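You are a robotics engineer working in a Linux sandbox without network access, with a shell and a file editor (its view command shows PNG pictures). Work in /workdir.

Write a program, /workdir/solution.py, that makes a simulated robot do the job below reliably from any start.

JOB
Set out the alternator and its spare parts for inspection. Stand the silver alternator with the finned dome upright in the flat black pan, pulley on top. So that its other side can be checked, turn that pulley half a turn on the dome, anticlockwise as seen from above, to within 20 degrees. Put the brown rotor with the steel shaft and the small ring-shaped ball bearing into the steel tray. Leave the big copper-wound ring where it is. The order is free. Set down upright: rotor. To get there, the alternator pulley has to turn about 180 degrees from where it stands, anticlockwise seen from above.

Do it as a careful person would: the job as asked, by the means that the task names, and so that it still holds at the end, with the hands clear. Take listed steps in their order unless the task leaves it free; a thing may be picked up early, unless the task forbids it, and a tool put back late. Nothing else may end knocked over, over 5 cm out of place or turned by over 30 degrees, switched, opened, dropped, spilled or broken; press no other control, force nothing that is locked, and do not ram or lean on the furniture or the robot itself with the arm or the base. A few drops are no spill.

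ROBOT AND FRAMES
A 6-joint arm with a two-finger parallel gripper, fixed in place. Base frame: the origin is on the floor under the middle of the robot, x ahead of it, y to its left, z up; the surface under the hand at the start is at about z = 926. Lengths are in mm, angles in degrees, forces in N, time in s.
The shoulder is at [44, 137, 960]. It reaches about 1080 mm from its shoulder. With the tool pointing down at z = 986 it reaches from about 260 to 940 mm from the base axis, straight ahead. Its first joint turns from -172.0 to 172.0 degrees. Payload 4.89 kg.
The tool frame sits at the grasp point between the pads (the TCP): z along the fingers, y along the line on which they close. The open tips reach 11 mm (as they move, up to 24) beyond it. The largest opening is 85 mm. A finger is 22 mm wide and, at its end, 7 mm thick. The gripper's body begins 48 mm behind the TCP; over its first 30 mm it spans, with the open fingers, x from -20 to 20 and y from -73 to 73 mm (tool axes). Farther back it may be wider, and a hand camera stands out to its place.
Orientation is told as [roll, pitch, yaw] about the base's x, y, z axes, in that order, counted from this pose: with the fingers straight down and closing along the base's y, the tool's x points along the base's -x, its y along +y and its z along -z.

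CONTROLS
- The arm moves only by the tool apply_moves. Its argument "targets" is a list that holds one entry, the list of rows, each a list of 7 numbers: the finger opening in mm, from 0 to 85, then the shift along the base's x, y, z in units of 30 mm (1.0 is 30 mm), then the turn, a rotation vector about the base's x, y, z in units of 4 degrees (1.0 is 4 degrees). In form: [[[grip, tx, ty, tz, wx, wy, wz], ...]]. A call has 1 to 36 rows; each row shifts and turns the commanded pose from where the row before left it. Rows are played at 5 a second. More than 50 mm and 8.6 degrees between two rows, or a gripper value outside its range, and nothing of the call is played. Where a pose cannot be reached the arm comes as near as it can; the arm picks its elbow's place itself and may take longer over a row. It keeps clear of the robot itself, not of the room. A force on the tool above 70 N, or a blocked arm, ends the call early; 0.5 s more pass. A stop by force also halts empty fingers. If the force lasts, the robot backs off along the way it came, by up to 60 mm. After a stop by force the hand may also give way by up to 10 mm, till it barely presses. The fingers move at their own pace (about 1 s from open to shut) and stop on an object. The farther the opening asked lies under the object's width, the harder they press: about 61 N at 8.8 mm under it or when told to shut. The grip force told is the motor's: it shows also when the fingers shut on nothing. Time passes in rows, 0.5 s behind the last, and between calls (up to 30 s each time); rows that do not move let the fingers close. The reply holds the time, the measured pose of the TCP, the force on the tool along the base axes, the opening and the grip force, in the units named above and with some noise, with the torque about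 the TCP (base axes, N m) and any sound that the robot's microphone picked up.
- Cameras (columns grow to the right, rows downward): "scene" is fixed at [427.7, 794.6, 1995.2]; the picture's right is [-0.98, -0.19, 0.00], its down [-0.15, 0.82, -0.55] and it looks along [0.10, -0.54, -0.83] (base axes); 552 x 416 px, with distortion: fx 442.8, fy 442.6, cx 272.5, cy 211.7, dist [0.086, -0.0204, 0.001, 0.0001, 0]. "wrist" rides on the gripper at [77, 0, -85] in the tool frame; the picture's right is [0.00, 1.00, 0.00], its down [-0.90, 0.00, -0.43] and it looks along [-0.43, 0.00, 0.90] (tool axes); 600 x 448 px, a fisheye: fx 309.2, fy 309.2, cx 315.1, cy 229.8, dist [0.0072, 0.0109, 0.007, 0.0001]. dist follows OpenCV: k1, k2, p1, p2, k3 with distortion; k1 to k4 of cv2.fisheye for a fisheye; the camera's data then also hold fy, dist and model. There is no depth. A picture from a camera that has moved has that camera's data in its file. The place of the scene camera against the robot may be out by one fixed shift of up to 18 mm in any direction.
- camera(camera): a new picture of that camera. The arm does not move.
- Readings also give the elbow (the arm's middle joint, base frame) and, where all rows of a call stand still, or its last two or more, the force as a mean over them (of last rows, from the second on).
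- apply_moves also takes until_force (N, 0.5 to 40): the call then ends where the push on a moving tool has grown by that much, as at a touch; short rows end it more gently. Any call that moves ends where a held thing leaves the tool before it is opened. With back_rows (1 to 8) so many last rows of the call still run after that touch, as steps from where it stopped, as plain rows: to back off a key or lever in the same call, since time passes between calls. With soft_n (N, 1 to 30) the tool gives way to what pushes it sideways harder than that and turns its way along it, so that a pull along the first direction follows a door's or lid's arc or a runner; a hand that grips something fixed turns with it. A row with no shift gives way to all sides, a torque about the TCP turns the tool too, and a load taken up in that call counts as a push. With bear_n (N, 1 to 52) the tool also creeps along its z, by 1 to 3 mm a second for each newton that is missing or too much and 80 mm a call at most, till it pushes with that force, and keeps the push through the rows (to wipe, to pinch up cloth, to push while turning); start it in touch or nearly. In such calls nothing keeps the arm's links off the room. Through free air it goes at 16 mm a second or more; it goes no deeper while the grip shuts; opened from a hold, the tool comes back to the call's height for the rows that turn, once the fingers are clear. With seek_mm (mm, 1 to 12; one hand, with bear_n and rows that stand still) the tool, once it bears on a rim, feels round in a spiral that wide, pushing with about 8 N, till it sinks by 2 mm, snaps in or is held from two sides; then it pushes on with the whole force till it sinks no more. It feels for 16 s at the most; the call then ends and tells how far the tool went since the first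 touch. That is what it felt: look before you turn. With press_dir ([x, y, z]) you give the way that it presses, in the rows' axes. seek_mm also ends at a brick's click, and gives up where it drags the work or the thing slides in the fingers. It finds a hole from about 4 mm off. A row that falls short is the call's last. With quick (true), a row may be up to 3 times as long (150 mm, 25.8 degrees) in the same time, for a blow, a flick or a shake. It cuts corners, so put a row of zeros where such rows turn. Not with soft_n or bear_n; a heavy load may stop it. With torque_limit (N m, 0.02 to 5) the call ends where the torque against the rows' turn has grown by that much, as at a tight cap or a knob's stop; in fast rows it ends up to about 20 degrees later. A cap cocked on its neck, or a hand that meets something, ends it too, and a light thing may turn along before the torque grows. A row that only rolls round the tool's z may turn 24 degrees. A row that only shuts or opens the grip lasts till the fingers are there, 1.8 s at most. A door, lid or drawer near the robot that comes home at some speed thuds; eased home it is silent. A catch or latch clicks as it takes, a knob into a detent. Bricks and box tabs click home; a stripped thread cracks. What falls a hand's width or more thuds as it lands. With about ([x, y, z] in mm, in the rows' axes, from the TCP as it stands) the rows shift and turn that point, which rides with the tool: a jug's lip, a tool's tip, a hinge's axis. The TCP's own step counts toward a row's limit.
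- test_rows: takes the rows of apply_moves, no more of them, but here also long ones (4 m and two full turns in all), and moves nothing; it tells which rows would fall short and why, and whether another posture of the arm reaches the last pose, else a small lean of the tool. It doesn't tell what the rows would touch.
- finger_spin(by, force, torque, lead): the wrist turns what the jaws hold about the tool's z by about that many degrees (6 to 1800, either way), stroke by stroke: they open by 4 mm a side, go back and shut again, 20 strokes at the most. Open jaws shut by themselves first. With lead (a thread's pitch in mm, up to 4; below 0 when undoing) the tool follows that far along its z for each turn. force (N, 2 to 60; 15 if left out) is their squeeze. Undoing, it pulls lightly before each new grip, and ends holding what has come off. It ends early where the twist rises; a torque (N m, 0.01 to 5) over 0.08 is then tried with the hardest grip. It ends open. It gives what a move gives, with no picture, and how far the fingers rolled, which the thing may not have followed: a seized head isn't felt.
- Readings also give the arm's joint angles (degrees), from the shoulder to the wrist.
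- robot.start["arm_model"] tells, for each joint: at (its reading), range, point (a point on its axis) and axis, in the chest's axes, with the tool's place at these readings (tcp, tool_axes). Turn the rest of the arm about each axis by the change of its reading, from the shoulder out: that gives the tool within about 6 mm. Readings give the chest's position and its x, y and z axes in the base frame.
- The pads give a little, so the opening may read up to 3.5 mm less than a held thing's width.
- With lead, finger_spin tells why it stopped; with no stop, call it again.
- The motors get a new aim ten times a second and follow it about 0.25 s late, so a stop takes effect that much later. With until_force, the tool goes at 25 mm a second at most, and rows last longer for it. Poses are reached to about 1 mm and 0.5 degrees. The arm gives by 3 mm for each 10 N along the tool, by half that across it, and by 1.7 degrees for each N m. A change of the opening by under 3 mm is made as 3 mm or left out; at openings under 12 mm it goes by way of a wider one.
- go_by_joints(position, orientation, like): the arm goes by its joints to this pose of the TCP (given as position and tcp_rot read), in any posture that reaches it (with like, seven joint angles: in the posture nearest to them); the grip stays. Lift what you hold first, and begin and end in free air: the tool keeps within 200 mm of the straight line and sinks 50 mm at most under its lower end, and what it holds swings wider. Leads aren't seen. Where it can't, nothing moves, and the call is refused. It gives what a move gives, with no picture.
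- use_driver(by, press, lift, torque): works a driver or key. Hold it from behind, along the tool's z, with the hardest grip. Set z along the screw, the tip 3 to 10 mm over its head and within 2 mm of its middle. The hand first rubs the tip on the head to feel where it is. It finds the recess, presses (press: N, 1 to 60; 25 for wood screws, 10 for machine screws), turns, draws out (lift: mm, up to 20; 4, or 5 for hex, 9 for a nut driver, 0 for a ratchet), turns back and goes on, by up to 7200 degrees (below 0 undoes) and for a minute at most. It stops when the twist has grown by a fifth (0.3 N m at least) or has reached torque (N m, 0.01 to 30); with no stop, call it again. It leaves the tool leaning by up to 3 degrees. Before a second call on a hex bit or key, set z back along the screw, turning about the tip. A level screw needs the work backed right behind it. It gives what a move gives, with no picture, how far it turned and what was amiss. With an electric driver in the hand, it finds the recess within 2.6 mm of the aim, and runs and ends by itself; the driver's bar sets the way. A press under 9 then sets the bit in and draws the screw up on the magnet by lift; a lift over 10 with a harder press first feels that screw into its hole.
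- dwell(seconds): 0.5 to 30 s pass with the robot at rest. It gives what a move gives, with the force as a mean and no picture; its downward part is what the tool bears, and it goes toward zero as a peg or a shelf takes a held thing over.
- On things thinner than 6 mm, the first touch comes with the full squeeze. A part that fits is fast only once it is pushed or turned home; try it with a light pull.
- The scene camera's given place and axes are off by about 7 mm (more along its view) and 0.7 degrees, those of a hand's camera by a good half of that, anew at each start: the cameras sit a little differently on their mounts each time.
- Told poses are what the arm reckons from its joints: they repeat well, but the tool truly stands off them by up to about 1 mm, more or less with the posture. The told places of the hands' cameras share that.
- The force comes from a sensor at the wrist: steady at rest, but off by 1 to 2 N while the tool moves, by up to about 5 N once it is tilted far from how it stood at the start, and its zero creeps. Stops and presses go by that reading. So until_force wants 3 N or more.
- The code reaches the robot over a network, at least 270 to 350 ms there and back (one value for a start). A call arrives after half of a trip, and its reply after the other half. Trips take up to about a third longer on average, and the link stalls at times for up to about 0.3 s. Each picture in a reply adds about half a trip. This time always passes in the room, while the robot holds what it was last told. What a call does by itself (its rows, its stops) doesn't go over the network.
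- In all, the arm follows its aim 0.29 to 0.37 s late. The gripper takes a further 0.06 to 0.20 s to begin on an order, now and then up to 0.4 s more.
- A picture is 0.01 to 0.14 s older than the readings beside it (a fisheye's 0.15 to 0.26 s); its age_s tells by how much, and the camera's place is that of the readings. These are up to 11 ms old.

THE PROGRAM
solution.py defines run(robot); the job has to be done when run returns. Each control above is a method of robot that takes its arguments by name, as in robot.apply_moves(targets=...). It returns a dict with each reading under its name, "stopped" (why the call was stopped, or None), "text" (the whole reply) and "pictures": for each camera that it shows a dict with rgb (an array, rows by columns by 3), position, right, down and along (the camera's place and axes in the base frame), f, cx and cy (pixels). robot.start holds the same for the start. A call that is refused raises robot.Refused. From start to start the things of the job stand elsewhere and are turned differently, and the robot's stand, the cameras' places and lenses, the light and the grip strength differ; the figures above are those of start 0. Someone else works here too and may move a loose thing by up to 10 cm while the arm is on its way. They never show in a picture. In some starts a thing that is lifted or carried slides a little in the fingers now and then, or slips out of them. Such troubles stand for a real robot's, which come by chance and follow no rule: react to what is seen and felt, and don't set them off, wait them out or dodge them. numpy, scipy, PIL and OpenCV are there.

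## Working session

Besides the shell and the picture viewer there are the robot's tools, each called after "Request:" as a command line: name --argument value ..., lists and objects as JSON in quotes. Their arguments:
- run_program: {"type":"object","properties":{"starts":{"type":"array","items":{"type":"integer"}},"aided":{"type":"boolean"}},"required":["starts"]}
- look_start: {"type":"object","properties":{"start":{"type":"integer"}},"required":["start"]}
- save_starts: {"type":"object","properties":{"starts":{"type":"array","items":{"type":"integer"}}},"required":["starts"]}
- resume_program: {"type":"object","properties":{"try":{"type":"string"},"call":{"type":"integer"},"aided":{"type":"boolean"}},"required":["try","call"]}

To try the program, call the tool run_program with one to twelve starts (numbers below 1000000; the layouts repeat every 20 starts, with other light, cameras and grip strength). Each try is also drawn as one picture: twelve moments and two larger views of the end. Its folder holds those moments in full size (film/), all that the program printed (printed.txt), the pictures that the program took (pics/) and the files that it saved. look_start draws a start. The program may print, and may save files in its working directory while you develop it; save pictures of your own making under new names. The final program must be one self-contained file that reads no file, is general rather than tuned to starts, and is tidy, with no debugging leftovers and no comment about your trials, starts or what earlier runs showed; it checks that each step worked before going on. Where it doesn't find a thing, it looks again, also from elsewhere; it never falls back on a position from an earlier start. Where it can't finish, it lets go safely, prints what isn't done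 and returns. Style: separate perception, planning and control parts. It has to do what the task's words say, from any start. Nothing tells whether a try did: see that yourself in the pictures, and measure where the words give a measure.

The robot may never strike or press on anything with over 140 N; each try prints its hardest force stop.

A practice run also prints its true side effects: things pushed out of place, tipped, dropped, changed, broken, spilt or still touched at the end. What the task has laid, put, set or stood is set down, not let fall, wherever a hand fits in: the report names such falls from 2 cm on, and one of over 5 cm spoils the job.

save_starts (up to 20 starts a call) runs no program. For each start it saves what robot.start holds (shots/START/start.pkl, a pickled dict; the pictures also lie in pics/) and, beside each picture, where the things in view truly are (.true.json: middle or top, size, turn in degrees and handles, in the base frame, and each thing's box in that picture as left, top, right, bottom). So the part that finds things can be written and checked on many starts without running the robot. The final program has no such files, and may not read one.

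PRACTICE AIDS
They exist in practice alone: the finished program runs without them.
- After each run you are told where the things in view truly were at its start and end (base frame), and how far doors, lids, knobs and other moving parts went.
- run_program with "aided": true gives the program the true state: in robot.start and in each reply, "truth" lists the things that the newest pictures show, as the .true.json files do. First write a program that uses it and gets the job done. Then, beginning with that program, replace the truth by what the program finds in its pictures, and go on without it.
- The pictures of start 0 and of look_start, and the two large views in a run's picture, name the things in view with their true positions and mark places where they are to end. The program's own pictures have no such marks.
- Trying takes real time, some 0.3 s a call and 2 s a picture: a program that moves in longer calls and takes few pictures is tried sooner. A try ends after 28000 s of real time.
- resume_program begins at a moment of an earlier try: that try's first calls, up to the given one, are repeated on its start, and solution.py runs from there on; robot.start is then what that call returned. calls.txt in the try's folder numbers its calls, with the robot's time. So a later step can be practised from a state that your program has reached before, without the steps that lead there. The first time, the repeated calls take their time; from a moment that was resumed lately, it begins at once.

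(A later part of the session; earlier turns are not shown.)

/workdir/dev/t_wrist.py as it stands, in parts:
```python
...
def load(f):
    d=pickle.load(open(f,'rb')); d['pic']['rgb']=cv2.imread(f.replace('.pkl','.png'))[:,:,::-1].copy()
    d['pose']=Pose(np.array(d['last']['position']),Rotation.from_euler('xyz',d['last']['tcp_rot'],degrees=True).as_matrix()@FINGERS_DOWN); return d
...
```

```bash
cd /workdir && cut -c1-230 runs/008_start3/log.txt | head -230
```

```text
      TRUE alternator [399.0, -810.0, 992.0, 127.0, 0, 0]
      TRUE drip pan [39.0, -664.0, 932.0, 35.0, 0, 0]
      TRUE alternator pulley [399.0, -810.0, 1072.0, 0, 0, -0.0]
      TRUE alternator rotor [589.0, -719.0, 973.0, -5.0, 0, 0]
      TRUE tray far [423.0, -297.0, 932.0, -84.0, 0, 0]
      TRUE ball bearing [799.0, -496.0, 935.0, -108.0, 0, 0]
      TRUE steel parts tray [423.0, -297.0, 948.0, -84.0, 0, 0]
1 apply 15  t 5.7 [648.2, -434.5, 1258.7] [0.2, 10.2, 90.0] F [0.0, 0.5, -0.5] T [-0.07, -0.02, -0.01] w 85.2 0.0  
      TRUE stator winding [655.0, -518.0, 959.0, -138.0, 0, 0]
      TRUE relay [622.0, -392.0, 944.0, -118.0, 0, 0]
2 apply 3  t 7.3 [648.1, -434.6, 1258.9] [0.2, 10.2, 90.0] F [0.04, 0.37, -0.46] T [-0.06, 0.0, -0.01] w 85.2 0.0  
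3 camera {'camera': 'wrist'}
4 apply 9  t 11.8 [758.6, -415.6, 1025.6] [0.3, 0.0, 89.9] F [-0.3, 0.1, -0.6] T [-0.02, -0.06, 0.02] w 0.0 43.5  
      TRUE breather pipe [948.0, -128.0, 935.0, -138.0, 0, 0]
5 apply 24 {'until_force': 5} t 16.4 [758.2, -415.6, 952.6] [0.2, 0.0, 89.9] F [0.3, -0.6, 1.3] T [0.08, -0.03, -0.01] w 0.0 43.3 stopped in row 19: the force on the tool changed by as much as was asked; the commanded pose now lie
6 apply 3  t 17.9 [758.2, -415.6, 952.7] [0.2, 0.0, 89.9] F [-0.15, -0.39, 0.54] T [0.08, -0.04, 0.0] w 0.0 43.5  
7 apply 7  t 20.4 [757.7, -415.7, 1046.2] [-0.2, 0.0, 89.9] F [-0.2, -0.1, 0.3] T [0.02, -0.03, -0.02] w 0.0 43.1  
   >> feel_bench (np.float64(927.9604487197169), [928.0, 1056.0], [array([ 82.9,  -4. , -87.8])])
8 apply 9  t 23.2 [641.5, -457.0, 1260.9] [-0.2, 9.8, 99.8] F [0.4, 0.2, -0.7] T [0.0, 0.05, -0.03] w 84.8 0.2  
9 apply 3  t 24.8 [641.6, -457.0, 1260.9] [-0.2, 9.7, 99.8] F [0.25, -0.09, -0.58] T [0.02, 0.02, -0.03] w 84.8 0.1  
10 camera {'camera': 'wrist'}
   >> study ('stator', True, (array([ 652. , -517.6]), 0.0, 'ERR', array([-3. ,  0.4])), 2, 0.0)
11 apply 8  t 28.5 [776.4, -437.7, 1103.8] [0.0, 9.8, 109.9] F [-0.2, 0.3, -0.3] T [-0.03, -0.05, 0.01] w 84.8 0.0  
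12 apply 3  t 30.1 [776.4, -437.8, 1103.8] [0.0, 9.8, 109.9] F [-0.15, 0.18, -0.26] T [-0.01, 0.01, 0.0] w 84.8 0.1  
13 camera {'camera': 'wrist'}
   >> study ('bearing', True, (array([ 798.1, -496.4]), 0.0, 'ERR', array([-0.9, -0.4])), 2, 0.0)
14 apply 10  t 34.1 [566.1, -661.8, 1155.4] [0.0, 9.8, 109.9] F [0.9, 0.4, -0.9] T [-0.06, 0.13, -0.03] w 84.8 0.1  
15 apply 3  t 35.7 [566.0, -661.7, 1155.6] [0.0, 9.8, 109.9] F [0.65, 0.52, -0.67] T [-0.05, 0.08, -0.02] w 84.8 0.1  
16 camera {'camera': 'wrist'}
   >> study ('rotor', True, (array([ 588.4, -718.6]), -3.8, 'ERR', array([-0.6,  0.4])), 2, 0.0)
17 apply 8  t 39.1 [392.7, -731.3, 1199.0] [-0.1, 9.9, 90.1] F [0.7, 0.2, -0.7] T [-0.01, 0.1, -0.03] w 84.8 0.0  
18 apply 3  t 40.7 [392.9, -731.0, 1199.1] [-0.1, 9.9, 90.1] F [0.71, 0.25, -0.64] T [-0.03, 0.07, -0.03] w 84.8 0.0  
19 camera {'camera': 'wrist'}
   >> study ('alternator', True, (array([ 398.3, -809. ]), 127.0, 'ERR', array([-0.7,  1. ])), 7, 0.0)
20 apply 12  t 44.9 [68.8, -594.8, 1290.8] [-0.3, 9.9, 50.2] F [1.3, -0.3, -0.4] T [0.08, 0.17, -0.05] w 84.8 0.0  
21 apply 3  t 46.5 [68.8, -594.8, 1291.0] [-0.2, 9.9, 50.2] F [1.24, -0.22, -0.29] T [0.06, 0.15, -0.04] w 84.8 0.1  
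22 camera {'camera': 'wrist'}
   >> study ('pan', True, (array([  33.3, -659.6]), 34.7, 'ERR', array([-5.7,  4.4])), 6, 0.0)
23 apply 15  t 54.5 [407.8, -213.5, 1201.0] [0.1, 10.2, 99.8] F [0.7, 0.1, -0.3] T [0.01, 0.08, -0.02] w 84.8 0.0  
24 apply 3  t 56.1 [407.8, -213.6, 1201.0] [0.0, 10.1, 99.8] F [0.55, -0.07, -0.13] T [0.02, 0.08, -0.01] w 84.8 0.0  
25 camera {'camera': 'wrist'}
   >> study ('tray', True, (array([ 420.7, -294.7]), -83.9, 'ERR', array([-2.3,  2.3])), 11, 0.0)
26 apply 13  t 60.2 [758.4, -449.3, 1104.0] [0.0, 9.9, 130.1] F [-0.7, 0.2, 0.1] T [0.0, -0.1, 0.01] w 84.8 0.0  
27 apply 3  t 61.8 [758.2, -449.3, 1103.8] [0.0, 9.9, 130.1] F [-0.48, 0.11, 0.03] T [0.02, -0.04, 0.01] w 84.8 0.1  
28 camera {'camera': 'wrist'}
   >> study ('bearing', True, (array([ 798.3, -496.6]), 0.0, 'ERR', array([-0.7, -0.6])), 15, 0.0)
   >> transfer ('bearing', (Grasp(xy=array([ 798.3, -496.6]), heading=np.int64(-50), lean=np.int64(6)), np.float64(7.502184724953759)), None)
   >> carry (Grasp(xy=array([ 413.6, -227.8]), heading=np.float64(-63.90625), lean=np.int64(6)), array([1008.8, 1008.8, 1008.8, 1008.8, 1008.8]))
29 apply 6  t 65.3 [792.4, -489.8, 1022.6] [0.0, 6.0, 130.0] F [-0.4, -0.1, 0.4] T [0.03, -0.07, 0.01] w 84.8 0.0  
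30 apply 3  t 66.9 [792.4, -489.9, 1022.6] [0.0, 6.0, 130.0] F [-0.5, 0.13, 0.36] T [0.01, -0.05, 0.01] w 84.8 0.0  
31 camera {'camera': 'wrist'}
32 apply 15 {'until_force': 10} t 71.4 [796.4, -495.6, 953.4] [0.0, 6.0, 130.0] F [0.1, -0.1, 0.0] T [0.04, 0.0, 0.02] w 66.0 0.1  
33 apply 3  t 73.6 [796.4, -495.5, 953.8] [0.0, 6.0, 130.0] F [-0.12, 0.07, 0.0] T [0.05, -0.01, 0.02] w 47.2 54.8  
34 apply 6  t 75.8 [796.4, -495.8, 963.4] [0.0, 6.0, 130.0] F [-0.3, 0.0, -2.1] T [0.01, -0.06, 0.01] w 47.2 54.5  
      TRUE ball bearing [798.0, -497.0, 945.0, -107.0, 0, 0]
35 apply 3  t 77.4 [796.4, -495.8, 963.4] [0.0, 6.0, 130.0] F [-0.07, 0.25, -1.82] T [-0.05, 0.01, 0.0] w 47.2 55.3  
   >> carry (Grasp(xy=array([ 413.6, -227.8]), heading=np.float64(-63.90625), lean=np.int64(6)), array([1008.8, 1008.8, 1008.8, 1008.8, 1008.8]))
36 apply 18  t 82.1 [412.0, -226.5, 1009.6] [-0.3, 6.2, 116.1] F [0.1, 0.4, -0.1] T [-0.02, 0.0, -0.01] w 23.2 1.0 stopped in row 18: the held thing left the tool; the commanded pose is now the measured one 
      TRUE ball bearing [431.0, -231.0, 939.0, -120.0, 0, 0]
PRINT bearing: the bearing does not hang freely in the fingers.
37 apply 3  t 84.6 [412.1, -226.5, 1009.6] [-0.3, 6.1, 116.0] F [-0.02, 0.03, -0.12] T [0.02, 0.02, 0.0] w 66.0 0.1  
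38 apply 7  t 87.0 [408.7, -220.7, 1079.4] [-0.3, 6.1, 116.0] F [-0.2, 0.5, -0.5] T [-0.06, -0.03, -0.01] w 66.0 0.2  
39 apply 6  t 89.2 [399.8, -237.8, 1201.2] [0.1, 9.9, 110.0] F [0.3, 0.6, -0.8] T [-0.07, 0.03, -0.02] w 84.8 0.1  
40 apply 3  t 90.8 [399.8, -237.7, 1201.1] [0.1, 9.9, 110.1] F [0.39, 0.5, -0.88] T [-0.05, 0.03, -0.02] w 84.8 0.0  
41 camera {'camera': 'wrist'}
   >> study ('tray', True, (array([ 421.3, -295. ]), -83.9, 'ERR', array([-1.7,  2. ])), 14, 0.0)
42 apply 14  t 95.1 [567.5, -661.8, 1155.7] [0.1, 9.8, 110.1] F [-0.1, -0.3, -0.6] T [0.04, -0.01, 0.01] w 84.8 0.1  
43 apply 3  t 96.6 [567.5, -661.7, 1155.9] [0.1, 9.9, 110.1] F [-0.06, -0.05, -0.59] T [0.02, -0.01, 0.0] w 84.8 0.0  
44 camera {'camera': 'wrist'}
   >> study ('rotor', True, (array([ 588.4, -718.6]), -3.8, 'ERR', array([-0.6,  0.4])), 14, 0.0)
   >> transfer ('rotor', (Grasp(xy=array([ 588.4, -718.6]), heading=np.float64(-93.75), lean=np.int64(12)), np.float64(15.060502597447476)), None)
   >> carry (Grasp(xy=array([ 421.3, -295. ]), heading=np.float64(216.09375), lean=np.int64(12)), array([1063.5, 1063.5, 1063.5, 1063.5, 1063.5]))
45 apply 7  t 100.0 [589.5, -703.9, 1075.8] [0.1, 12.0, 86.3] F [0.1, 0.4, -0.3] T [-0.03, 0.01, -0.01] w 84.8 0.1  
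46 apply 3  t 101.5 [589.5, -704.0, 1076.1] [0.1, 12.0, 86.3] F [0.35, 0.4, 0.01] T [0.0, 0.06, -0.01] w 84.8 0.0  
47 camera {'camera': 'wrist'}
48 apply 14 {'until_force': 10} t 106.0 [588.1, -718.3, 1007.9] [0.1, 12.0, 86.3] F [0.7, 0.2, -0.1] T [0.02, 0.11, -0.01] w 80.0 0.1  
49 apply 3  t 108.4 [588.8, -717.9, 1008.4] [-0.1, 12.1, 86.1] F [2.73, 0.12, 0.64] T [0.06, 0.18, -0.16] w 50.4 54.5  
50 apply 6  t 110.6 [588.5, -719.5, 1011.5] [0.0, 12.0, 86.2] F [1.1, 0.2, -17.3] T [0.01, 0.15, -0.04] w 50.0 54.5  
      TRUE alternator rotor [589.0, -720.0, 976.0, -4.0, 0, 0]
51 apply 3  t 112.2 [588.5, -719.5, 1011.9] [0.0, 12.0, 86.2] F [0.93, 0.26, -17.07] T [0.0, 0.15, -0.05] w 50.0 54.6  
   >> carry (Grasp(xy=array([ 421.3, -295. ]), heading=np.float64(216.09375), lean=np.int64(12)), array([1063.5, 1063.5, 1063.5, 1063.5, 1063.5]))
52 apply 20  t 117.2 [420.8, -295.2, 1062.9] [0.0, 11.9, 36.2] F [0.8, -0.6, -17.0] T [0.11, 0.1, -0.06] w 50.0 54.1  
      TRUE alternator rotor [420.0, -296.0, 1028.0, -54.0, 0, 0]
53 camera {'camera': 'wrist'}
54 apply 17 {'until_force': 8} t 121.6 [420.6, -294.9, 1011.8] [0.0, 11.8, 36.2] F [1.0, 0.1, -16.0] T [0.03, 0.08, -0.02] w 50.0 54.6 stopped in row 16: the force on the tool changed by as much as was asked; the commanded pose no
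      TRUE alternator rotor [420.0, -295.0, 977.0, -54.0, 0, 0]
55 apply 3  t 123.8 [420.6, -295.0, 1011.8] [0.0, 11.9, 36.2] F [0.7, 0.4, -2.34] T [0.0, 0.09, -0.03] w 80.4 0.1  
56 apply 7  t 126.1 [432.2, -286.8, 1080.9] [0.0, 11.9, 36.2] F [0.7, 0.5, -0.4] T [-0.03, 0.1, -0.05] w 80.4 0.0  
57 apply 5  t 128.1 [460.6, -248.2, 1156.0] [0.1, 10.2, 50.0] F [0.4, -0.3, -0.5] T [0.06, 0.06, -0.04] w 85.2 0.1  
58 apply 3  t 129.7 [460.5, -248.4, 1155.9] [0.1, 10.2, 50.0] F [0.54, -0.72, -0.55] T [0.12, 0.06, -0.06] w 85.2 0.0  
59 camera {'camera': 'wrist'}
   >> study ('rotor', True, (array([ 417.4, -296.2]), -56.2, 'ERR', array([-2.6, -1.2])), 13, 0.0)
60 apply 16  t 134.7 [86.2, -629.1, 1290.9] [0.1, 10.1, 30.0] F [1.1, 0.8, -0.3] T [-0.09, 0.17, -0.02] w 85.2 0.1  
61 apply 3  t 136.3 [85.9, -628.9, 1290.9] [0.1, 10.1, 30.0] F [1.17, 0.4, -0.33] T [-0.04, 0.19, -0.03] w 85.2 0.1  
62 camera {'camera': 'wrist'}
   >> study ('pan', True, (array([  34.6, -658.4]), 34.7, 'ERR', array([-4.4,  5.6])), 13, 0.0)
63 apply 11  t 140.0 [391.2, -730.9, 1197.7] [-0.1, 10.1, 89.8] F [-0.1, 0.4, -0.8] T [-0.04, -0.02, 0.0] w 85.2 0.1  
64 apply 3  t 141.6 [391.0, -730.9, 1197.9] [-0.1, 10.1, 89.7] F [0.16, 0.38, -0.24] T [0.01, 0.06, -0.01] w 85.2 0.0  
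65 camera {'camera': 'wrist'}
   >> study ('alternator', True, (array([ 398.1, -808.8]), 127.0, 'ERR', array([-0.9,  1.2])), 13, 1.0)
   >> transfer ('alternator', (Grasp(xy=array([ 398.1, -808.8]), heading=np.int64(-90), lean=np.int64(15)), np.float64(16.291836135193325)), None)
   >> carry (Grasp(xy=array([  34.6, -658.4]), heading=np.float64(244.6875), lean=np.int64(15)), array([1127.8, 1127.8, 1127.8, 1127.8, 1127.8]))
66 apply 5  t 144.2 [397.8, -790.8, 1147.0] [0.0, 15.1, 89.7] F [0.6, 0.6, 0.3] T [-0.03, 0.09, -0.05] w 85.2 0.1  
67 apply 3  t 145.8 [397.8, -790.7, 1147.1] [0.0, 15.1, 89.7] F [0.51, 0.69, 0.31] T [-0.04, 0.09, -0.05] w 85.2 0.0  
68 camera {'camera': 'wrist'}
69 apply 15 {'until_force': 10} t 150.4 [398.0, -808.3, 1079.1] [0.0, 15.1, 89.7] F [1.0, 0.3, -0.3] T [-0.02, 0.14, -0.04] w 85.2 0.1  
70 apply 3  t 152.7 [399.0, -808.1, 1079.6] [-0.1, 15.2, 89.8] F [3.05, -0.17, 0.84] T [0.03, 0.12, -0.05] w 59.6 55.2  
71 apply 6  t 154.9 [399.0, -808.2, 1079.6] [-0.1, 14.7, 89.8] F [2.7, 3.4, -14.7] T [0.01, 0.34, -0.04] w 59.6 54.9  
72 apply 3  t 156.5 [399.0, -808.3, 1079.6] [-0.1, 14.6, 89.8] F [2.97, 2.66, -15.29] T [-0.22, 0.29, -0.05] w 59.6 54.9  
PRINT alternator: the alternator does not hang freely in the fingers.
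73 apply 21 {'until_force': 20} t 158.9 [398.9, -807.9, 1079.6] [-0.2, 15.7, 89.7] F [1.4, 1.9, -0.2] T [-0.18, 0.17, -0.06] w 59.6 55.5 stopped in row 8: the force on the tool changed by as much as was asked; the commanded pose n
74 apply 3  t 160.9 [397.8, -808.2, 1078.8] [-0.2, 15.2, 89.7] F [1.02, 0.9, -0.55] T [-0.01, 0.14, -0.06] w 84.8 0.1  
75 apply 7  t 163.2 [397.0, -790.5, 1146.0] [-0.1, 14.8, 89.7] F [0.7, 0.6, -1.4] T [-0.1, 0.1, -0.06] w 84.8 0.0  
PRINT pulley: the alternator is not in the pan.
76 apply 16  t 167.4 [409.5, -235.5, 1200.4] [0.2, 9.7, 100.2] F [-0.1, 0.2, 0.1] T [0.01, -0.01, -0.01] w 84.8 0.1  
77 apply 3  t 169.0 [409.6, -235.7, 1200.4] [0.2, 9.7, 100.2] F [0.25, 0.19, -0.09] T [0.03, 0.01, -0.01] w 84.8 0.2  
78 camera {'camera': 'wrist'}
   >> study ('tray', True, (array([ 421.3, -294.7]), -84.1, 'ERR', array([-1.7,  2.3])), 14, 1.0)
79 apply 13  t 173.4 [758.1, -450.3, 1102.9] [0.0, 9.4, 130.0] F [-0.5, 0.4, -0.5] T [-0.06, -0.07, 0.01] w 84.8 0.1  
80 apply 3  t 175.0 [758.0, -450.3, 1102.9] [0.0, 9.5, 129.9] F [-0.61, 0.49, -0.29] T [-0.08, -0.09, 0.02] w 84.8 0.1  
81 camera {'camera': 'wrist'}
   >> study ('bearing', False, (array([ 798.3, -496.6]), 0.0, 'ERR', array([ 367.3, -265.6])), 17, 1.0)
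82 apply 22  t 180.9 [748.6, -480.6, 1102.8] [0.3, -8.6, -19.5] F [-0.5, 0.6, 0.0] T [-0.08, -0.05, 0.0] w 84.8 0.1  
83 apply 22  t 186.3 [736.9, -508.1, 1102.3] [0.2, 9.4, -169.8] F [-1.0, 0.3, -0.2] T [-0.02, -0.13, 0.0] w 84.8 0.0  
84 apply 3  t 187.9 [737.0, -508.2, 1102.7] [0.3, 9.4, -169.8] F [-1.42, 0.28, 0.08] T [-0.02, -0.2, 0.01] w 84.8 0.1  
85 camera {'camera': 'wrist'}
   >> study ('bearing', False, (array([ 798.3, -496.6]), 0.0, 'ERR', array([ 367.3, -265.6])), 17, 1.0)
86 camera {'camera': 'scene'}
87 apply 5  t 193.0 [738.0, -493.5, 1102.9] [0.5, 9.3, -159.9] F [-0.9, -0.1, 0.1] T [0.02, -0.13, 0.01] w 84.8 0.1  
88 apply 3  t 194.6 [738.0, -493.5, 1102.9] [0.5, 9.3, -159.9] F [-1.01, -0.16, 0.27] T [0.05, -0.12, 0.01] w 84.8 0.0  
89 camera {'camera': 'wrist'}
   >> study ('bearing', False, (array([ 797. , -471.5]), 0.0, 'ERR', array([ 366. , -240.5])), 17, 1.0)
90 apply 9  t 197.9 [723.8, -460.5, 1268.7] [0.1, 19.4, 160.1] F [-0.8, 0.5, -0.2] T [-0.03, -0.1, 0.01] w 84.8 0.0  
91 apply 3  t 199.5 [723.9, -460.7, 1268.6] [0.1, 19.4, 160.1] F [-0.93, 0.51, -0.51] T [-0.04, -0.11, 0.01] w 84.8 0.0  
92 camera {'camera': 'wrist'}
93 apply 9  t 203.2 [494.2, -466.7, 1279.0] [0.0, 9.5, 150.2] F [-0.1, -0.1, 0.0] T [0.05, -0.01, 0.0] w 84.8 0.0  
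94 apply 3  t 204.7 [494.4, -466.7, 1279.1] [0.0, 9.4, 150.2] F [-0.26, 0.14, 0.09] T [0.01, 0.01, 0.0] w 84.8 0.0  
95 camera {'camera': 'wrist'}
96 apply 11  t 208.7 [736.1, -247.2, 1279.0] [0.1, 9.3, -179.9] F [-1.1, -0.1, 0.1] T [0.03, -0.15, 0.03] w 84.8 0.0  
97 apply 3  t 210.3 [735.9, -247.5, 1279.1] [0.0, 9.3, -179.9] F [-1.18, -0.31, -0.04] T [0.04, -0.16, 0.02] w 84.8 0.1  
98 camera {'camera': 'wrist'}
99 apply 12  t 214.6 [670.0, -623.1, 1237.5] [0.4, 29.6, 140.3] F [-0.5, 0.9, -0.4] T [-0.1, -0.07, -0.03] w 84.8 0.1  
100 apply 3  t 216.2 [669.9, -622.7, 1237.5] [0.4, 29.6, 140.3] F [-0.47, 0.77, -0.53] T [-0.1, -0.12, -0.01] w 84.8 0.0  
101 camera {'camera': 'wrist'}
102 apply 13  t 220.6 [494.2, -217.2, 1279.6] [0.5, 9.6, 150.2] F [-0.6, 0.2, -0.4] T [-0.01, -0.09, 0.0] w 84.8 0.1  
103 apply 3  t 222.2 [494.3, -217.5, 1279.5] [0.4, 9.5, 150.2] F [-0.51, 0.16, 0.02] T [0.0, -0.05, 0.0] w 84.8 0.1  
104 camera {'camera': 'wrist'}
105 apply 8  t 225.6 [380.7, -193.6, 1102.5] [0.1, 9.5, 140.1] F [0.3, 0.7, 0.2] T [-0.07, 0.06, -0.01] w 84.8 0.0  
106 apply 3  t 227.2 [380.8, -193.6, 1102.7] [0.1, 9.5, 140.1] F [0.55, 0.59, 0.04] T [-0.03, 0.12, -0.01] w 84.8 0.1  
107 camera {'camera': 'wrist'}
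   >> study ('bearing', False, (array([ 428.8, -232.1]), 0.0, 'ERR', array([-2.2, -1.1])), 14, 1.0)
108 apply 16  t 232.4 [497.7, -681.6, 1268.6] [0.3, 19.4, 130.3] F [-0.5, 0.7, -0.9] T [-0.1, -0.08, 0.01] w 84.8 0.0  
109 apply 3  t 233.9 [497.8, -681.6, 1268.5] [0.4, 19.4, 130.3] F [-0.46, 0.83, -0.71] T [-0.11, -0.05, 0.0] w 84.8 0.1  
110 camera {'camera': 'wrist'}
111 apply 20  t 239.7 [739.7, -19.0, 1280.0] [0.3, 9.4, -160.1] F [-1.5, -0.2, -0.7] T [0.06, -0.22, 0.0] w 84.8 0.0  
112 apply 3  t 241.3 [739.7, -19.1, 1280.0] [0.2, 9.4, -160.1] F [-1.38, -0.11, -0.43] T [0.04, -0.18, 0.0] w 84.8 0.0  
113 camera {'camera': 'wrist'}
114 apply 18  t 246.9 [266.6, -444.6, 1280.1] [0.1, 9.4, 120.1] F [0.1, 1.0, -0.4] T [-0.11, 0.0, -0.02] w 84.8 0.0  
115 apply 3  t 248.5 [266.7, -444.6, 1280.1] [0.1, 9.4, 119.9] F [0.22, 0.82, -0.53] T [-0.07, 0.0, 0.0] w 84.8 0.0  
116 camera {'camera': 'wrist'}
117 apply 9  t 251.1 [267.2, -386.7, 1289.3] [0.6, 9.2, 122.4] F [0.0, 0.0, -1.0] T [0.01, -0.03, -0.01] w 84.8 0.0  ["out of reach, approached as far as the arm can: row 4 (row 4: the arm would meet the robot's body; short by 42.
118 apply 8  t 252.3 [267.2, -386.9, 1289.2] [0.6, 9.2, 122.4] F [0.3, 0.3, -0.8] T [-0.03, 0.02, -0.02] w 84.8 0.1  ["out of reach, approached as far as the arm can: row 1 (row 1: the arm would meet the robot's body; short by 9.0
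119 apply 14  t 256.1 [452.5, -805.1, 1223.2] [-0.3, 29.7, 120.1] F [0.0, 0.7, -0.9] T [-0.12, 0.0, -0.02] w 84.8 0.0  
120 apply 3  t 257.7 [452.4, -805.0, 1223.4] [-0.3, 29.8, 120.1] F [-0.04, 0.83, -0.9] T [-0.15, 0.0, -0.03] w 84.8 0.1  
121 camera {'camera': 'wrist'}
122 apply 8  t 261.1 [276.8, -689.4, 1281.6] [-0.4, 10.0, 109.9] F [0.3, 0.3, -0.1] T [0.0, 0.04, -0.02] w 84.8 0.2  
123 apply 3  t 262.7 [276.9, -689.8, 1281.1] [-0.4, 9.9, 109.9] F [0.13, 0.16, -0.48] T [0.0, 0.0, -0.02] w 84.8 0.1  
124 camera {'camera': 'wrist'}
125 apply 7  t 266.3 [262.4, -860.9, 1250.4] [-0.3, 29.9, 110.1] F [0.7, 1.0, -1.5] T [-0.18, 0.06, -0.09] w 84.8 0.0  
126 apply 3  t 267.8 [262.4, -860.9, 1250.2] [-0.3, 29.9, 110.1] F [0.63, 0.8, -1.35] T [-0.12, 0.06, -0.09] w 84.8 0.1  
127 camera {'camera': 'wrist'}
128 apply 9  t 271.5 [411.0, -706.4, 1102.7] [-0.1, 10.0, 130.1] F [-0.4, -0.2, 0.1] T [0.06, -0.07, 0.02] w 84.8 0.0  
129 apply 3  t 273.0 [410.9, -706.5, 1102.7] [-0.1, 10.0, 130.1] F [-0.46, -0.03, 0.07] T [0.0, -0.07, 0.02] w 84.8 0.1  
130 camera {'camera': 'wrist'}
   >> study ('bearing', False, (array([ 461.1, -773.1]), 0.0, 'ERR', array([  30.1, -542.1])), 14, 1.0)
131 apply 15  t 277.2 [89.2, -513.7, 1268.4] [-0.5, 10.0, 98.7] F [0.7, 0.4, -0.7] T [-0.03, 0.08, -0.02] w 84.8 0.0  ["out of reach, approached as far as the arm can: row 12 (row 12: the arm would meet the robot's body; short by 
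132 apply 5  t 278.4 [89.1, -514.0, 1268.4] [-0.5, 9.9, 98.7] F [0.7, 0.4, -0.7] T [-0.04, 0.08, -0.02] w 84.8 0.1  ["out of reach, approached as far as the arm can: row 1 (row 1: the arm would meet the robot's body; short by 10.0
133 apply 7  t 280.7 [48.7, -685.2, 1281.3] [0.0, 10.0, 89.9] F [0.5, 0.1, -0.1] T [0.0, 0.07, -0.01] w 84.8 0.0  
134 apply 3  t 282.3 [48.6, -685.1, 1281.1] [0.0, 10.0, 89.9] F [0.48, 0.45, -0.39] T [-0.03, 0.06, -0.01] w 84.8 0.1  
135 camera {'camera': 'wrist'}
136 apply 7  t 285.5 [50.1, -855.8, 1250.5] [0.0, 29.8, 89.8] F [1.6, 0.5, -0.8] T [-0.09, 0.21, -0.14] w 84.8 0.0  
137 apply 3  t 287.1 [50.0, -855.6, 1250.6] [0.0, 29.9, 89.8] F [1.64, 0.66, -0.63] T [-0.06, 0.22, -0.15] w 84.8 0.1  
138 camera {'camera': 'wrist'}
139 apply 10  t 290.5 [-108.4, -761.7, 1268.1] [-0.1, 17.5, 76.9] F [1.6, 0.1, -0.6] T [0.01, 0.23, -0.1] w 84.8 0.0  ["out of reach, approached as far as the arm can: row 7 (row 7: the arm would meet the robot's body; short by 42
140 apply 6  t 291.6 [-108.2, -761.8, 1268.1] [-0.1, 17.5, 76.9] F [1.7, -0.1, -0.6] T [0.04, 0.24, -0.12] w 84.8 0.0  ["out of reach, approached as far as the arm can: row 1 (row 1: the arm would meet the robot's body; short by 7
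141 apply 14  t 295.4 [326.8, -752.0, 1103.4] [0.4, 9.8, 120.2] F [-0.6, -0.1, -0.5] T [0.01, -0.09, 0.0] w 84.8 0.0  
142 apply 3  t 297.0 [326.7, -752.2, 1103.4] [0.4, 9.8, 120.2] F [-0.58, 0.04, -0.68] T [0.0, -0.09, 0.01] w 84.8 0.1  
143 camera {'camera': 'wrist'}
   >> study ('bearing', False, (array([ 356.7, -804.9]), 0.0, 'ERR', array([ -74.3, -573.9])), 14, 1.0)
144 apply 6  t 299.8 [400.0, -780.7, 1145.3] [0.1, 19.8, 120.1] F [0.1, 0.9, -1.1] T [-0.13, 0.0, -0.04] w 84.8 0.1  
145 apply 3  t 301.4 [400.0, -780.9, 1145.4] [0.1, 19.8, 120.1] F [0.29, 0.8, -1.38] T [-0.13, 0.03, -0.06] w 84.8 0.0  
146 camera {'camera': 'wrist'}
   >> study ('bearing', False, (array([ 432.3, -842.9]), 0.0, 'ERR', array([   1.3, -611.9])), 14, 1.0)
147 apply 10  t 305.1 [574.1, -537.0, 1103.7] [0.2, 9.8, 140.1] F [-0.7, 0.0, -0.2] T [0.03, -0.09, 0.0] w 84.8 0.1  
148 apply 3  t 306.7 [574.0, -537.3, 1103.4] [0.2, 9.8, 140.0] F [-0.52, 0.04, -0.07] T [0.04, -0.09, 0.0] w 84.8 0.0  
149 camera {'camera': 'wrist'}
   >> study ('bearing', False, (array([ 620.6, -576.3]), 0.0, 'ERR', array([ 189.6, -345.3])), 14, 1.0)
PRINT bearing: the bearing was not found.
150 apply 16  t 311.5 [34.6, -596.9, 1291.0] [0.2, 9.7, 90.3] F [0.5, 0.1, -0.6] T [0.01, 0.08, -0.03] w 84.8 0.1  
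151 apply 3  t 313.1 [34.7, -597.0, 1290.8] [0.2, 9.6, 90.3] F [0.76, -0.06, -0.53] T [0.02, 0.12, -0.02] w 84.8 0.0  
152 camera {'camera': 'wrist'}
   >> study ('pan', True, (array([  33. , -660.6]), 34.7, 'ERR', array([-6. ,  3.4])), 14, 1.0)
153 apply 12  t 317.0 [360.9, -738.8, 1197.5] [0.3, 9.9, 120.2] F [-0.3, 0.4, -0.4] T [-0.04, -0.05, 0.0] w 84.8 0.0  
154 apply 3  t 318.6 [360.7, -738.8, 1197.4] [0.3, 9.9, 120.1] F [-0.39, 0.24, -0.34] T [-0.02, -0.04, 0.0] w 84.8 0.0  
155 camera {'camera': 'wrist'}
   >> study ('alternator', True, (array([ 398.3, -808.8]), 127.0, 'ERR', array([-0.7,  1.2])), 14, 0.5)
   >> transfer ('alternator', (Grasp(xy=array([ 398.3, -808.8]), heading=np.int64(-60), lean=np.int64(12)), np.float64(12.252867185121781)), None)
   >> carry (Grasp(xy=array([  33. , -660.6]), heading=np.float64(304.6875), lean=np.int64(12)), array([1124.7, 1127.5, 1127.5, 1127.5, 1127.5]))
156 apply 5  t 321.2 [391.6, -796.1, 1146.3] [0.3, 11.8, 120.1] F [0.3, 0.9, -0.3] T [-0.11, 0.03, -0.02] w 84.8 0.1  
157 apply 3  t 322.8 [391.4, -796.2, 1146.4] [0.3, 11.8, 120.1] F [-0.01, 0.79, -0.05] T [-0.12, 0.0, -0.01] w 84.8 0.1  
158 camera {'camera': 'wrist'}
159 apply 15 {'until_force': 10} t 327.4 [398.7, -809.7, 1078.2] [0.2, 11.8, 120.1] F [-0.4, 1.1, 0.1] T [-0.13, -0.05, -0.01] w 84.8 0.0  
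160 apply 3  t 329.8 [399.0, -809.5, 1078.0] [0.2, 11.8, 120.1] F [0.11, 0.75, 0.14] T [0.07, -0.22, 0.0] w 59.6 55.5  
161 apply 6  t 331.9 [399.1, -809.7, 1078.0] [0.2, 11.3, 120.1] F [-1.7, 4.1, -19.3] T [-0.18, 0.03, 0.0] w 59.6 54.5  
162 apply 3  t 333.5 [399.1, -809.7, 1078.1] [0.2, 11.2, 120.1] F [-1.77, 4.53, -19.15] T [-0.06, -0.02, -0.02] w 59.6 55.4  
   >> carry (Grasp(xy=array([  33. , -660.6]), heading=np.float64(304.6875), lean=np.int64(12)), array([1121.9, 1127.5, 1127.5, 1127.5, 1127.5]))
163 apply 24  t 340.3 [32.5, -661.5, 1136.9] [-0.3, 12.0, 124.6] F [-0.1, 0.3, -45.7] T [0.01, 0.02, -0.01] w 59.6 54.5  
      TRUE alternator [34.0, -662.0, 1051.0, 131.0, 1, 0]
      TRUE alternator pulley [33.0, -662.0, 1131.0, 0, 0, 0.9]
164 camera {'camera': 'wrist'}
165 apply 25 {'until_force': 20} t 345.2 [32.2, -660.4, 1082.1] [-0.1, 12.3, 124.6] F [0.3, 1.8, -39.7] T [-0.06, 0.02, 0.0] w 59.6 54.7 stopped in row 18: the force on the tool changed by as much as was asked; the commanded pose 
      TRUE alternator [33.0, -661.0, 996.0, 131.0, 0, 0]
      TRUE alternator pulley [33.0, -661.0, 1076.0, 0, 0, 1.0]
166 apply 3  t 348.2 [32.5, -661.1, 1079.9] [0.1, 12.6, 124.6] F [0.0, 0.31, -4.23] T [-0.03, -0.01, -0.01] w 84.8 0.1  
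167 apply 7  t 350.6 [24.2, -649.4, 1145.8] [0.2, 12.7, 124.6] F [0.0, 0.7, -1.0] T [-0.1, -0.03, -0.02] w 84.8 0.1  
168 apply 5  t 352.6 [3.2, -608.0, 1196.3] [0.3, 10.2, 120.4] F [0.5, 0.1, -0.4] T [-0.01, 0.06, -0.04] w 84.8 0.0  
169 apply 3  t 354.1 [3.2, -608.1, 1196.2] [0.3, 10.2, 120.4] F [0.38, -0.07, -0.26] T [0.0, 0.03, -0.03] w 84.8 0.0  
170 camera {'camera': 'wrist'}
   >> study ('alternator', True, (array([  32.3, -660.1]), 131.0, 'ERR', array([-0.7,  0.9])), 46, 1.6)
171 apply 4  t 356.6 [2.2, -608.2, 1196.3] [0.3, 10.2, 120.4] F [-0.2, 0.2, -0.4] T [0.0, -0.04, -0.01] w 84.8 0.0  
```

View /workdir/runs/008_start3/film.png

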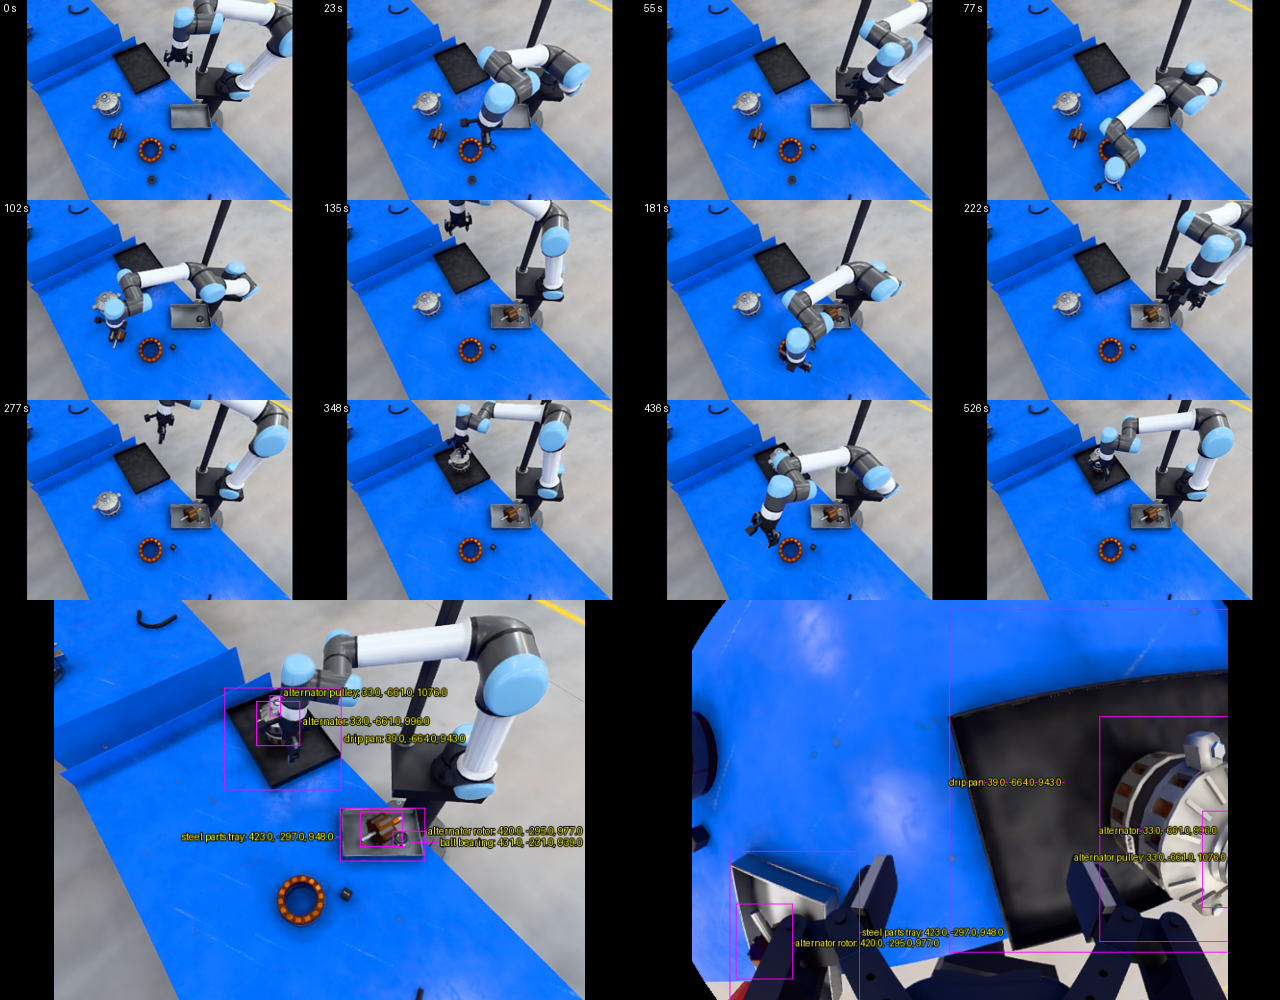

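```bash
cd /workdir && grep -h "robot's body" runs/008_start3/log.txt | head -3 | cut -c100-900; echo; cut -c1-200 runs/008_start1/log.txt | head -50; grep -n "study" runs/008_start1/log.txt | grep -E "tray|alternator" | head -8 | cut -c1-200;  grep -n "TRUE" runs/008_start1/log.txt | tail -8; python - <<'E'
import pickle
s=pickle.load(open('shots/3/start.pkl','rb'))
print({k:v for k,v in s.items() if k not in('pictures','text','truth')})
E
```

```text
0.01] w 84.8 0.0  ["out of reach, approached as far as the arm can: row 4 (row 4: the arm would meet the robot's body; short by 42.0 mm and 2.0 degrees)"]
0.02] w 84.8 0.1  ["out of reach, approached as far as the arm can: row 1 (row 1: the arm would meet the robot's body; short by 9.0 mm and 0.0 degrees)"]
-0.02] w 84.8 0.0  ["out of reach, approached as far as the arm can: row 12 (row 12: the arm would meet the robot's body; short by 25.0 mm and 2.0 degrees)"]

      TRUE alternator [461.0, -856.0, 992.0, 166.0, 0, 0]
      TRUE drip pan [228.0, -535.0, 932.0, -140.0, 0, 0]
      TRUE alternator pulley [461.0, -856.0, 1071.0, 0, 0, -0.0]
      TRUE alternator rotor [704.0, -670.0, 972.0, 43.0, 0, 0]
      TRUE tray far [557.0, -211.0, 932.0, -52.0, 0, 0]
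      TRUE ball bearing [843.0, -347.0, 934.0, -176.0, 0, 0]
1 apply 15  t 6.0 [672.3, -401.7, 1258.5] [-0.2, 10.0, 89.9] F [-0.1, 0.7, 0.3] T [-0.12, 0.0, 0.0] w 85.1 0.0  
      TRUE relay [649.0, -385.0, 944.0, -118.0, 0, 0]
      TRUE stator winding [683.0, -510.0, 959.0, -138.0, 0, 0]
      TRUE steel parts tray [557.0, -211.0, 948.0, -52.0, 0, 0]
2 apply 3  t 7.6 [672.2, -401.5, 1258.8] [-0.2, 10.0, 89.9] F [0.07, 0.75, 0.47] T [-0.11, 0.04, -0.01] w 85.1 0.0  
3 camera {'camera': 'wrist'}
4 apply 9  t 12.3 [782.6, -392.1, 1025.9] [0.1, -0.1, 90.0] F [0.3, 0.2, 0.9] T [-0.04, 0.05, 0.02] w 0.0 45.0  
      TRUE breather pipe [964.0, -127.0, 935.0, -138.0, 0, 0]
5 apply 24 {'until_force': 5} t 16.5 [782.8, -392.5, 963.8] [0.1, -0.1, 90.0] F [0.1, -0.2, 1.2] T [-0.01, -0.01, 0.02] w 0.0 50.1 stopped in row 17: the force on the tool changed by as much as was as
      TRUE ball bearing [764.0, -393.0, 934.0, 163.0, 0, 0]
6 apply 3  t 18.1 [782.7, -392.4, 963.8] [0.1, -0.1, 90.0] F [0.13, -0.07, 0.4] T [-0.03, -0.01, 0.02] w 0.0 45.3  
7 apply 7  t 20.6 [782.9, -392.3, 1045.7] [0.1, -0.1, 90.0] F [0.0, 0.3, -0.3] T [-0.04, 0.0, -0.01] w 0.0 45.9  
   >> feel_bench (np.float64(939.0604487197168), [928.0, 1056.0], [array([ 78.4,   1.8, -81.7])])
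8 apply 9  t 23.4 [650.4, -457.0, 1272.1] [-0.1, 10.3, 119.8] F [0.2, 0.4, -0.1] T [-0.06, 0.06, -0.02] w 84.8 0.1  
9 apply 3  t 25.1 [650.8, -456.9, 1271.7] [-0.1, 10.2, 119.8] F [0.2, 0.51, -0.12] T [-0.09, 0.03, -0.02] w 84.8 0.1  
10 camera {'camera': 'wrist'}
   >> study ('stator', True, (array([ 683.3, -510.7]), 0.0, 'ERR', array([ 0.3, -0.7])), 49, 0.0)
11 apply 9  t 29.0 [803.5, -299.0, 1114.9] [-0.2, 10.3, 129.8] F [0.4, 0.3, 0.7] T [-0.05, 0.07, -0.01] w 84.8 0.0  
12 apply 3  t 30.6 [803.3, -299.4, 1115.0] [-0.3, 10.3, 129.8] F [0.42, 0.17, 0.67] T [-0.04, 0.07, 0.0] w 84.8 0.0  
13 camera {'camera': 'wrist'}
   >> study ('bearing', True, (array([ 767.3, -391.2]), 0.0, 'ERR', array([3.3, 1.8])), 52, 0.0)
14 apply 5  t 33.7 [736.4, -337.6, 1115.2] [-0.1, 10.1, 120.1] F [0.3, 0.4, 0.5] T [-0.05, 0.08, -0.03] w 84.8 0.3  
15 apply 3  t 35.3 [736.4, -337.6, 1115.1] [0.0, 10.0, 120.1] F [0.55, 0.4, 0.27] T [-0.07, 0.09, -0.03] w 84.8 0.1  
16 camera {'camera': 'wrist'}
   >> study ('bearing', True, (array([ 763.6, -393.5]), 0.0, 'ERR', array([-0.4, -0.5])), 51, 0.0)
17 apply 10  t 39.0 [671.3, -603.8, 1156.5] [0.1, 20.1, 110.0] F [0.2, 1.0, -0.2] T [-0.16, 0.04, -0.01] w 84.8 0.1  
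18 apply 3  t 40.6 [671.4, -603.6, 1156.5] [0.1, 20.1, 110.0] F [0.32, 1.2, -0.23] T [-0.19, 0.04, -0.02] w 84.8 0.0  
19 camera {'camera': 'wrist'}
   >> study ('rotor', True, (array([ 704.5, -668.2]), 43.1, 'ERR', array([0.5, 1.8])), 51, 0.0)
20 apply 10  t 44.5 [435.9, -755.2, 1199.9] [-0.3, 20.1, 99.8] F [0.3, 0.2, 0.0] T [-0.03, 0.07, -0.03] w 84.8 0.1  
21 apply 3  t 46.1 [435.8, -755.6, 1199.8] [-0.3, 20.1, 99.8] F [0.32, 0.31, -0.04] T [-0.04, 0.08, -0.03] w 84.8 0.0  
22 camera {'camera': 'wrist'}
   >> study ('alternator', True, (array([ 458.9, -852.8]), 166.0, 'ERR', array([-2.1,  3.2])), 67, 0.0)
23 apply 13  t 50.6 [222.8, -433.1, 1301.6] [-0.1, 10.3, 80.0] F [0.2, 0.2, 0.1] T [-0.04, 0.0, 0.0] w 84.8 0.0  
24 apply 3  t 52.3 [222.9, -433.3, 1301.6] [-0.1, 10.3, 80.1] F [0.16, 0.29, 0.04] T [-0.05, 0.03, 0.0] w 84.8 0.1  
25 camera {'camera': 'wrist'}
   >> study ('pan', False, (array([ 212.4, -493.8]), 41.2, 'ERR', array([-15.6,  41.2])), 147, 0.0)
26 apply 12  t 56.2 [272.6, -482.4, 1301.5] [-0.2, 10.1, 9.8] F [-0.2, 0.2, 0.0] T [-0.03, -0.05, 0.01] w 84.8 0.1  
27 apply 3  t 57.9 [272.6, -482.3, 1301.6] [-0.2, 10.1, 9.8] F [-0.31, 0.31, 0.0] T [-0.03, -0.09, 0.01] w 84.8 0.1  
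28 camera {'camera': 'wrist'}
   >> study ('pan', False, (array([ 212.4, -493.8]), 41.2, 'ERR', array([-15.6,  41.2])), 165, 0.0)
29 camera {'camera': 'scene'}
30 apply 4  t 62.8 [272.1, -492.5, 1302.1] [-0.2, 10.1, 9.8] F [0.0, 0.5, 0.2] T [-0.07, -0.03, 0.01] w 84.8 0.0  
31 apply 3  t 64.4 [272.1, -492.5, 1302.1] [-0.2, 10.1, 9.8] F [-0.02, 0.61, 0.22] T [-0.1, -0.01, 0.02] w 84.8 0.1  
39:   >> study ('alternator', True, (array([ 458.9, -852.8]), 166.0, 'ERR', array([-2.1,  3.2])), 67, 0.0)
113:   >> study ('tray', False, (array([ 544.3, -163.5]), -50.6, 'ERR', array([-12.7,  47.5])), 422, 0.0)
117:   >> study ('tray', False, (array([ 544.3, -163.5]), -50.6, 'ERR', array([-12.7,  47.5])), 431, 0.0)
122:   >> study ('tray', False, (array([ 537.6, -180.9]), -50.6, 'ERR', array([-19.4,  30.1])), 436, 0.0)
129:   >> study ('tray', False, (array([ 550.3, -208.6]), -51.6, 'ERR', array([-6.7,  2.4])), 443, 0.0)
136:   >> study ('tray', False, (array([ 563.2, -206.7]), -51.6, 'ERR', array([6.2, 4.3])), 445, 0.0)
143:   >> study ('tray', False, (array([ 552.9, -217.8]), -51.6, 'ERR', array([-4.1, -6.8])), 466, 0.0)
150:   >> study ('tray', False, (array([ 542.1, -216.8]), -51.6, 'ERR', array([-14.9,  -5.8])), 469, 0.0)
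6:      TRUE ball bearing [843.0, -347.0, 934.0, -176.0, 0, 0]
8:      TRUE relay [649.0, -385.0, 944.0, -118.0, 0, 0]
9:      TRUE stator winding [683.0, -510.0, 959.0, -138.0, 0, 0]
10:      TRUE steel parts tray [557.0, -211.0, 948.0, -52.0, 0, 0]
14:      TRUE breather pipe [964.0, -127.0, 935.0, -138.0, 0, 0]
16:      TRUE ball bearing [764.0, -393.0, 934.0, 163.0, 0, 0]
93:      TRUE valve cover oil cap [1105.0, 257.0, 1004.0, -134.0, 0, 0]
188:      TRUE valve cover [1186.0, 371.0, 962.0, -134.0, 0, 0]
{'stopped': None, 'clock': 0.0, 'position': [245.4, -405.6, 1218.2], 'tcp_rot': [-0.1, 0.0, 0.0], 'contact_force': [0.0, 0.0, 0.0], 'wrist_torque': [0.0, 0.0, 0.0], 'width': 85.2, 'gripper_force': 0.0, 'joint angles': [-82.9, -7.9, 0.0, 86.3, 78.4, 90.0, -82.9], 'elbow': [60.1, 58.9, 1381.0], 'chest position': [-0.0, 0.2, 960.0], 'chest axes': [[1.0, -0.0001, 0.0], [0.0001, 1.0, 0.0], [0.0, 0.0, 1.0]], 'arm_model': {'at': [-82.9, -7.93, 0.0, 86.29, 78.41, 90.01, -82.85], 'range': [[-170.0, 170.0], [-95.0, 112.0], [0.0, 0.0], [2.0, 164.0], [-66.0, 273.0], [-170.0, 170.0], [-175.0, 175.0]], 'point': [[60.0, 0.0, 0.0], [196.9, 17.1, 0.0], [196.9, 17.1, 0.0], [59.7, 59.1, 420.9], [107.2, -321.9, 500.0], [233.2, -306.2, 500.0], [245.6, -405.5, 400.1]], 'axis': [[0.0, 0.0, 1.0], [0.9923, 0.1237, 0.0], [0.0, 0.0, 0.0], [0.9923, 0.1237, 0.0], [-0.9923, -0.1237, 0.0], [-0.1237, 0.9923, -0.0009], [-0.0001, -0.001, -1.0]], 'slides': [False, False, False, False, False, False, False], 'tcp': [245.5, -405.7, 258.1], 'tool_axes': [[-1.0, 0.0008, 0.0001], [0.0008, 1.0, -0.001], [-0.0001, -0.001, -1.0]]}}
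```

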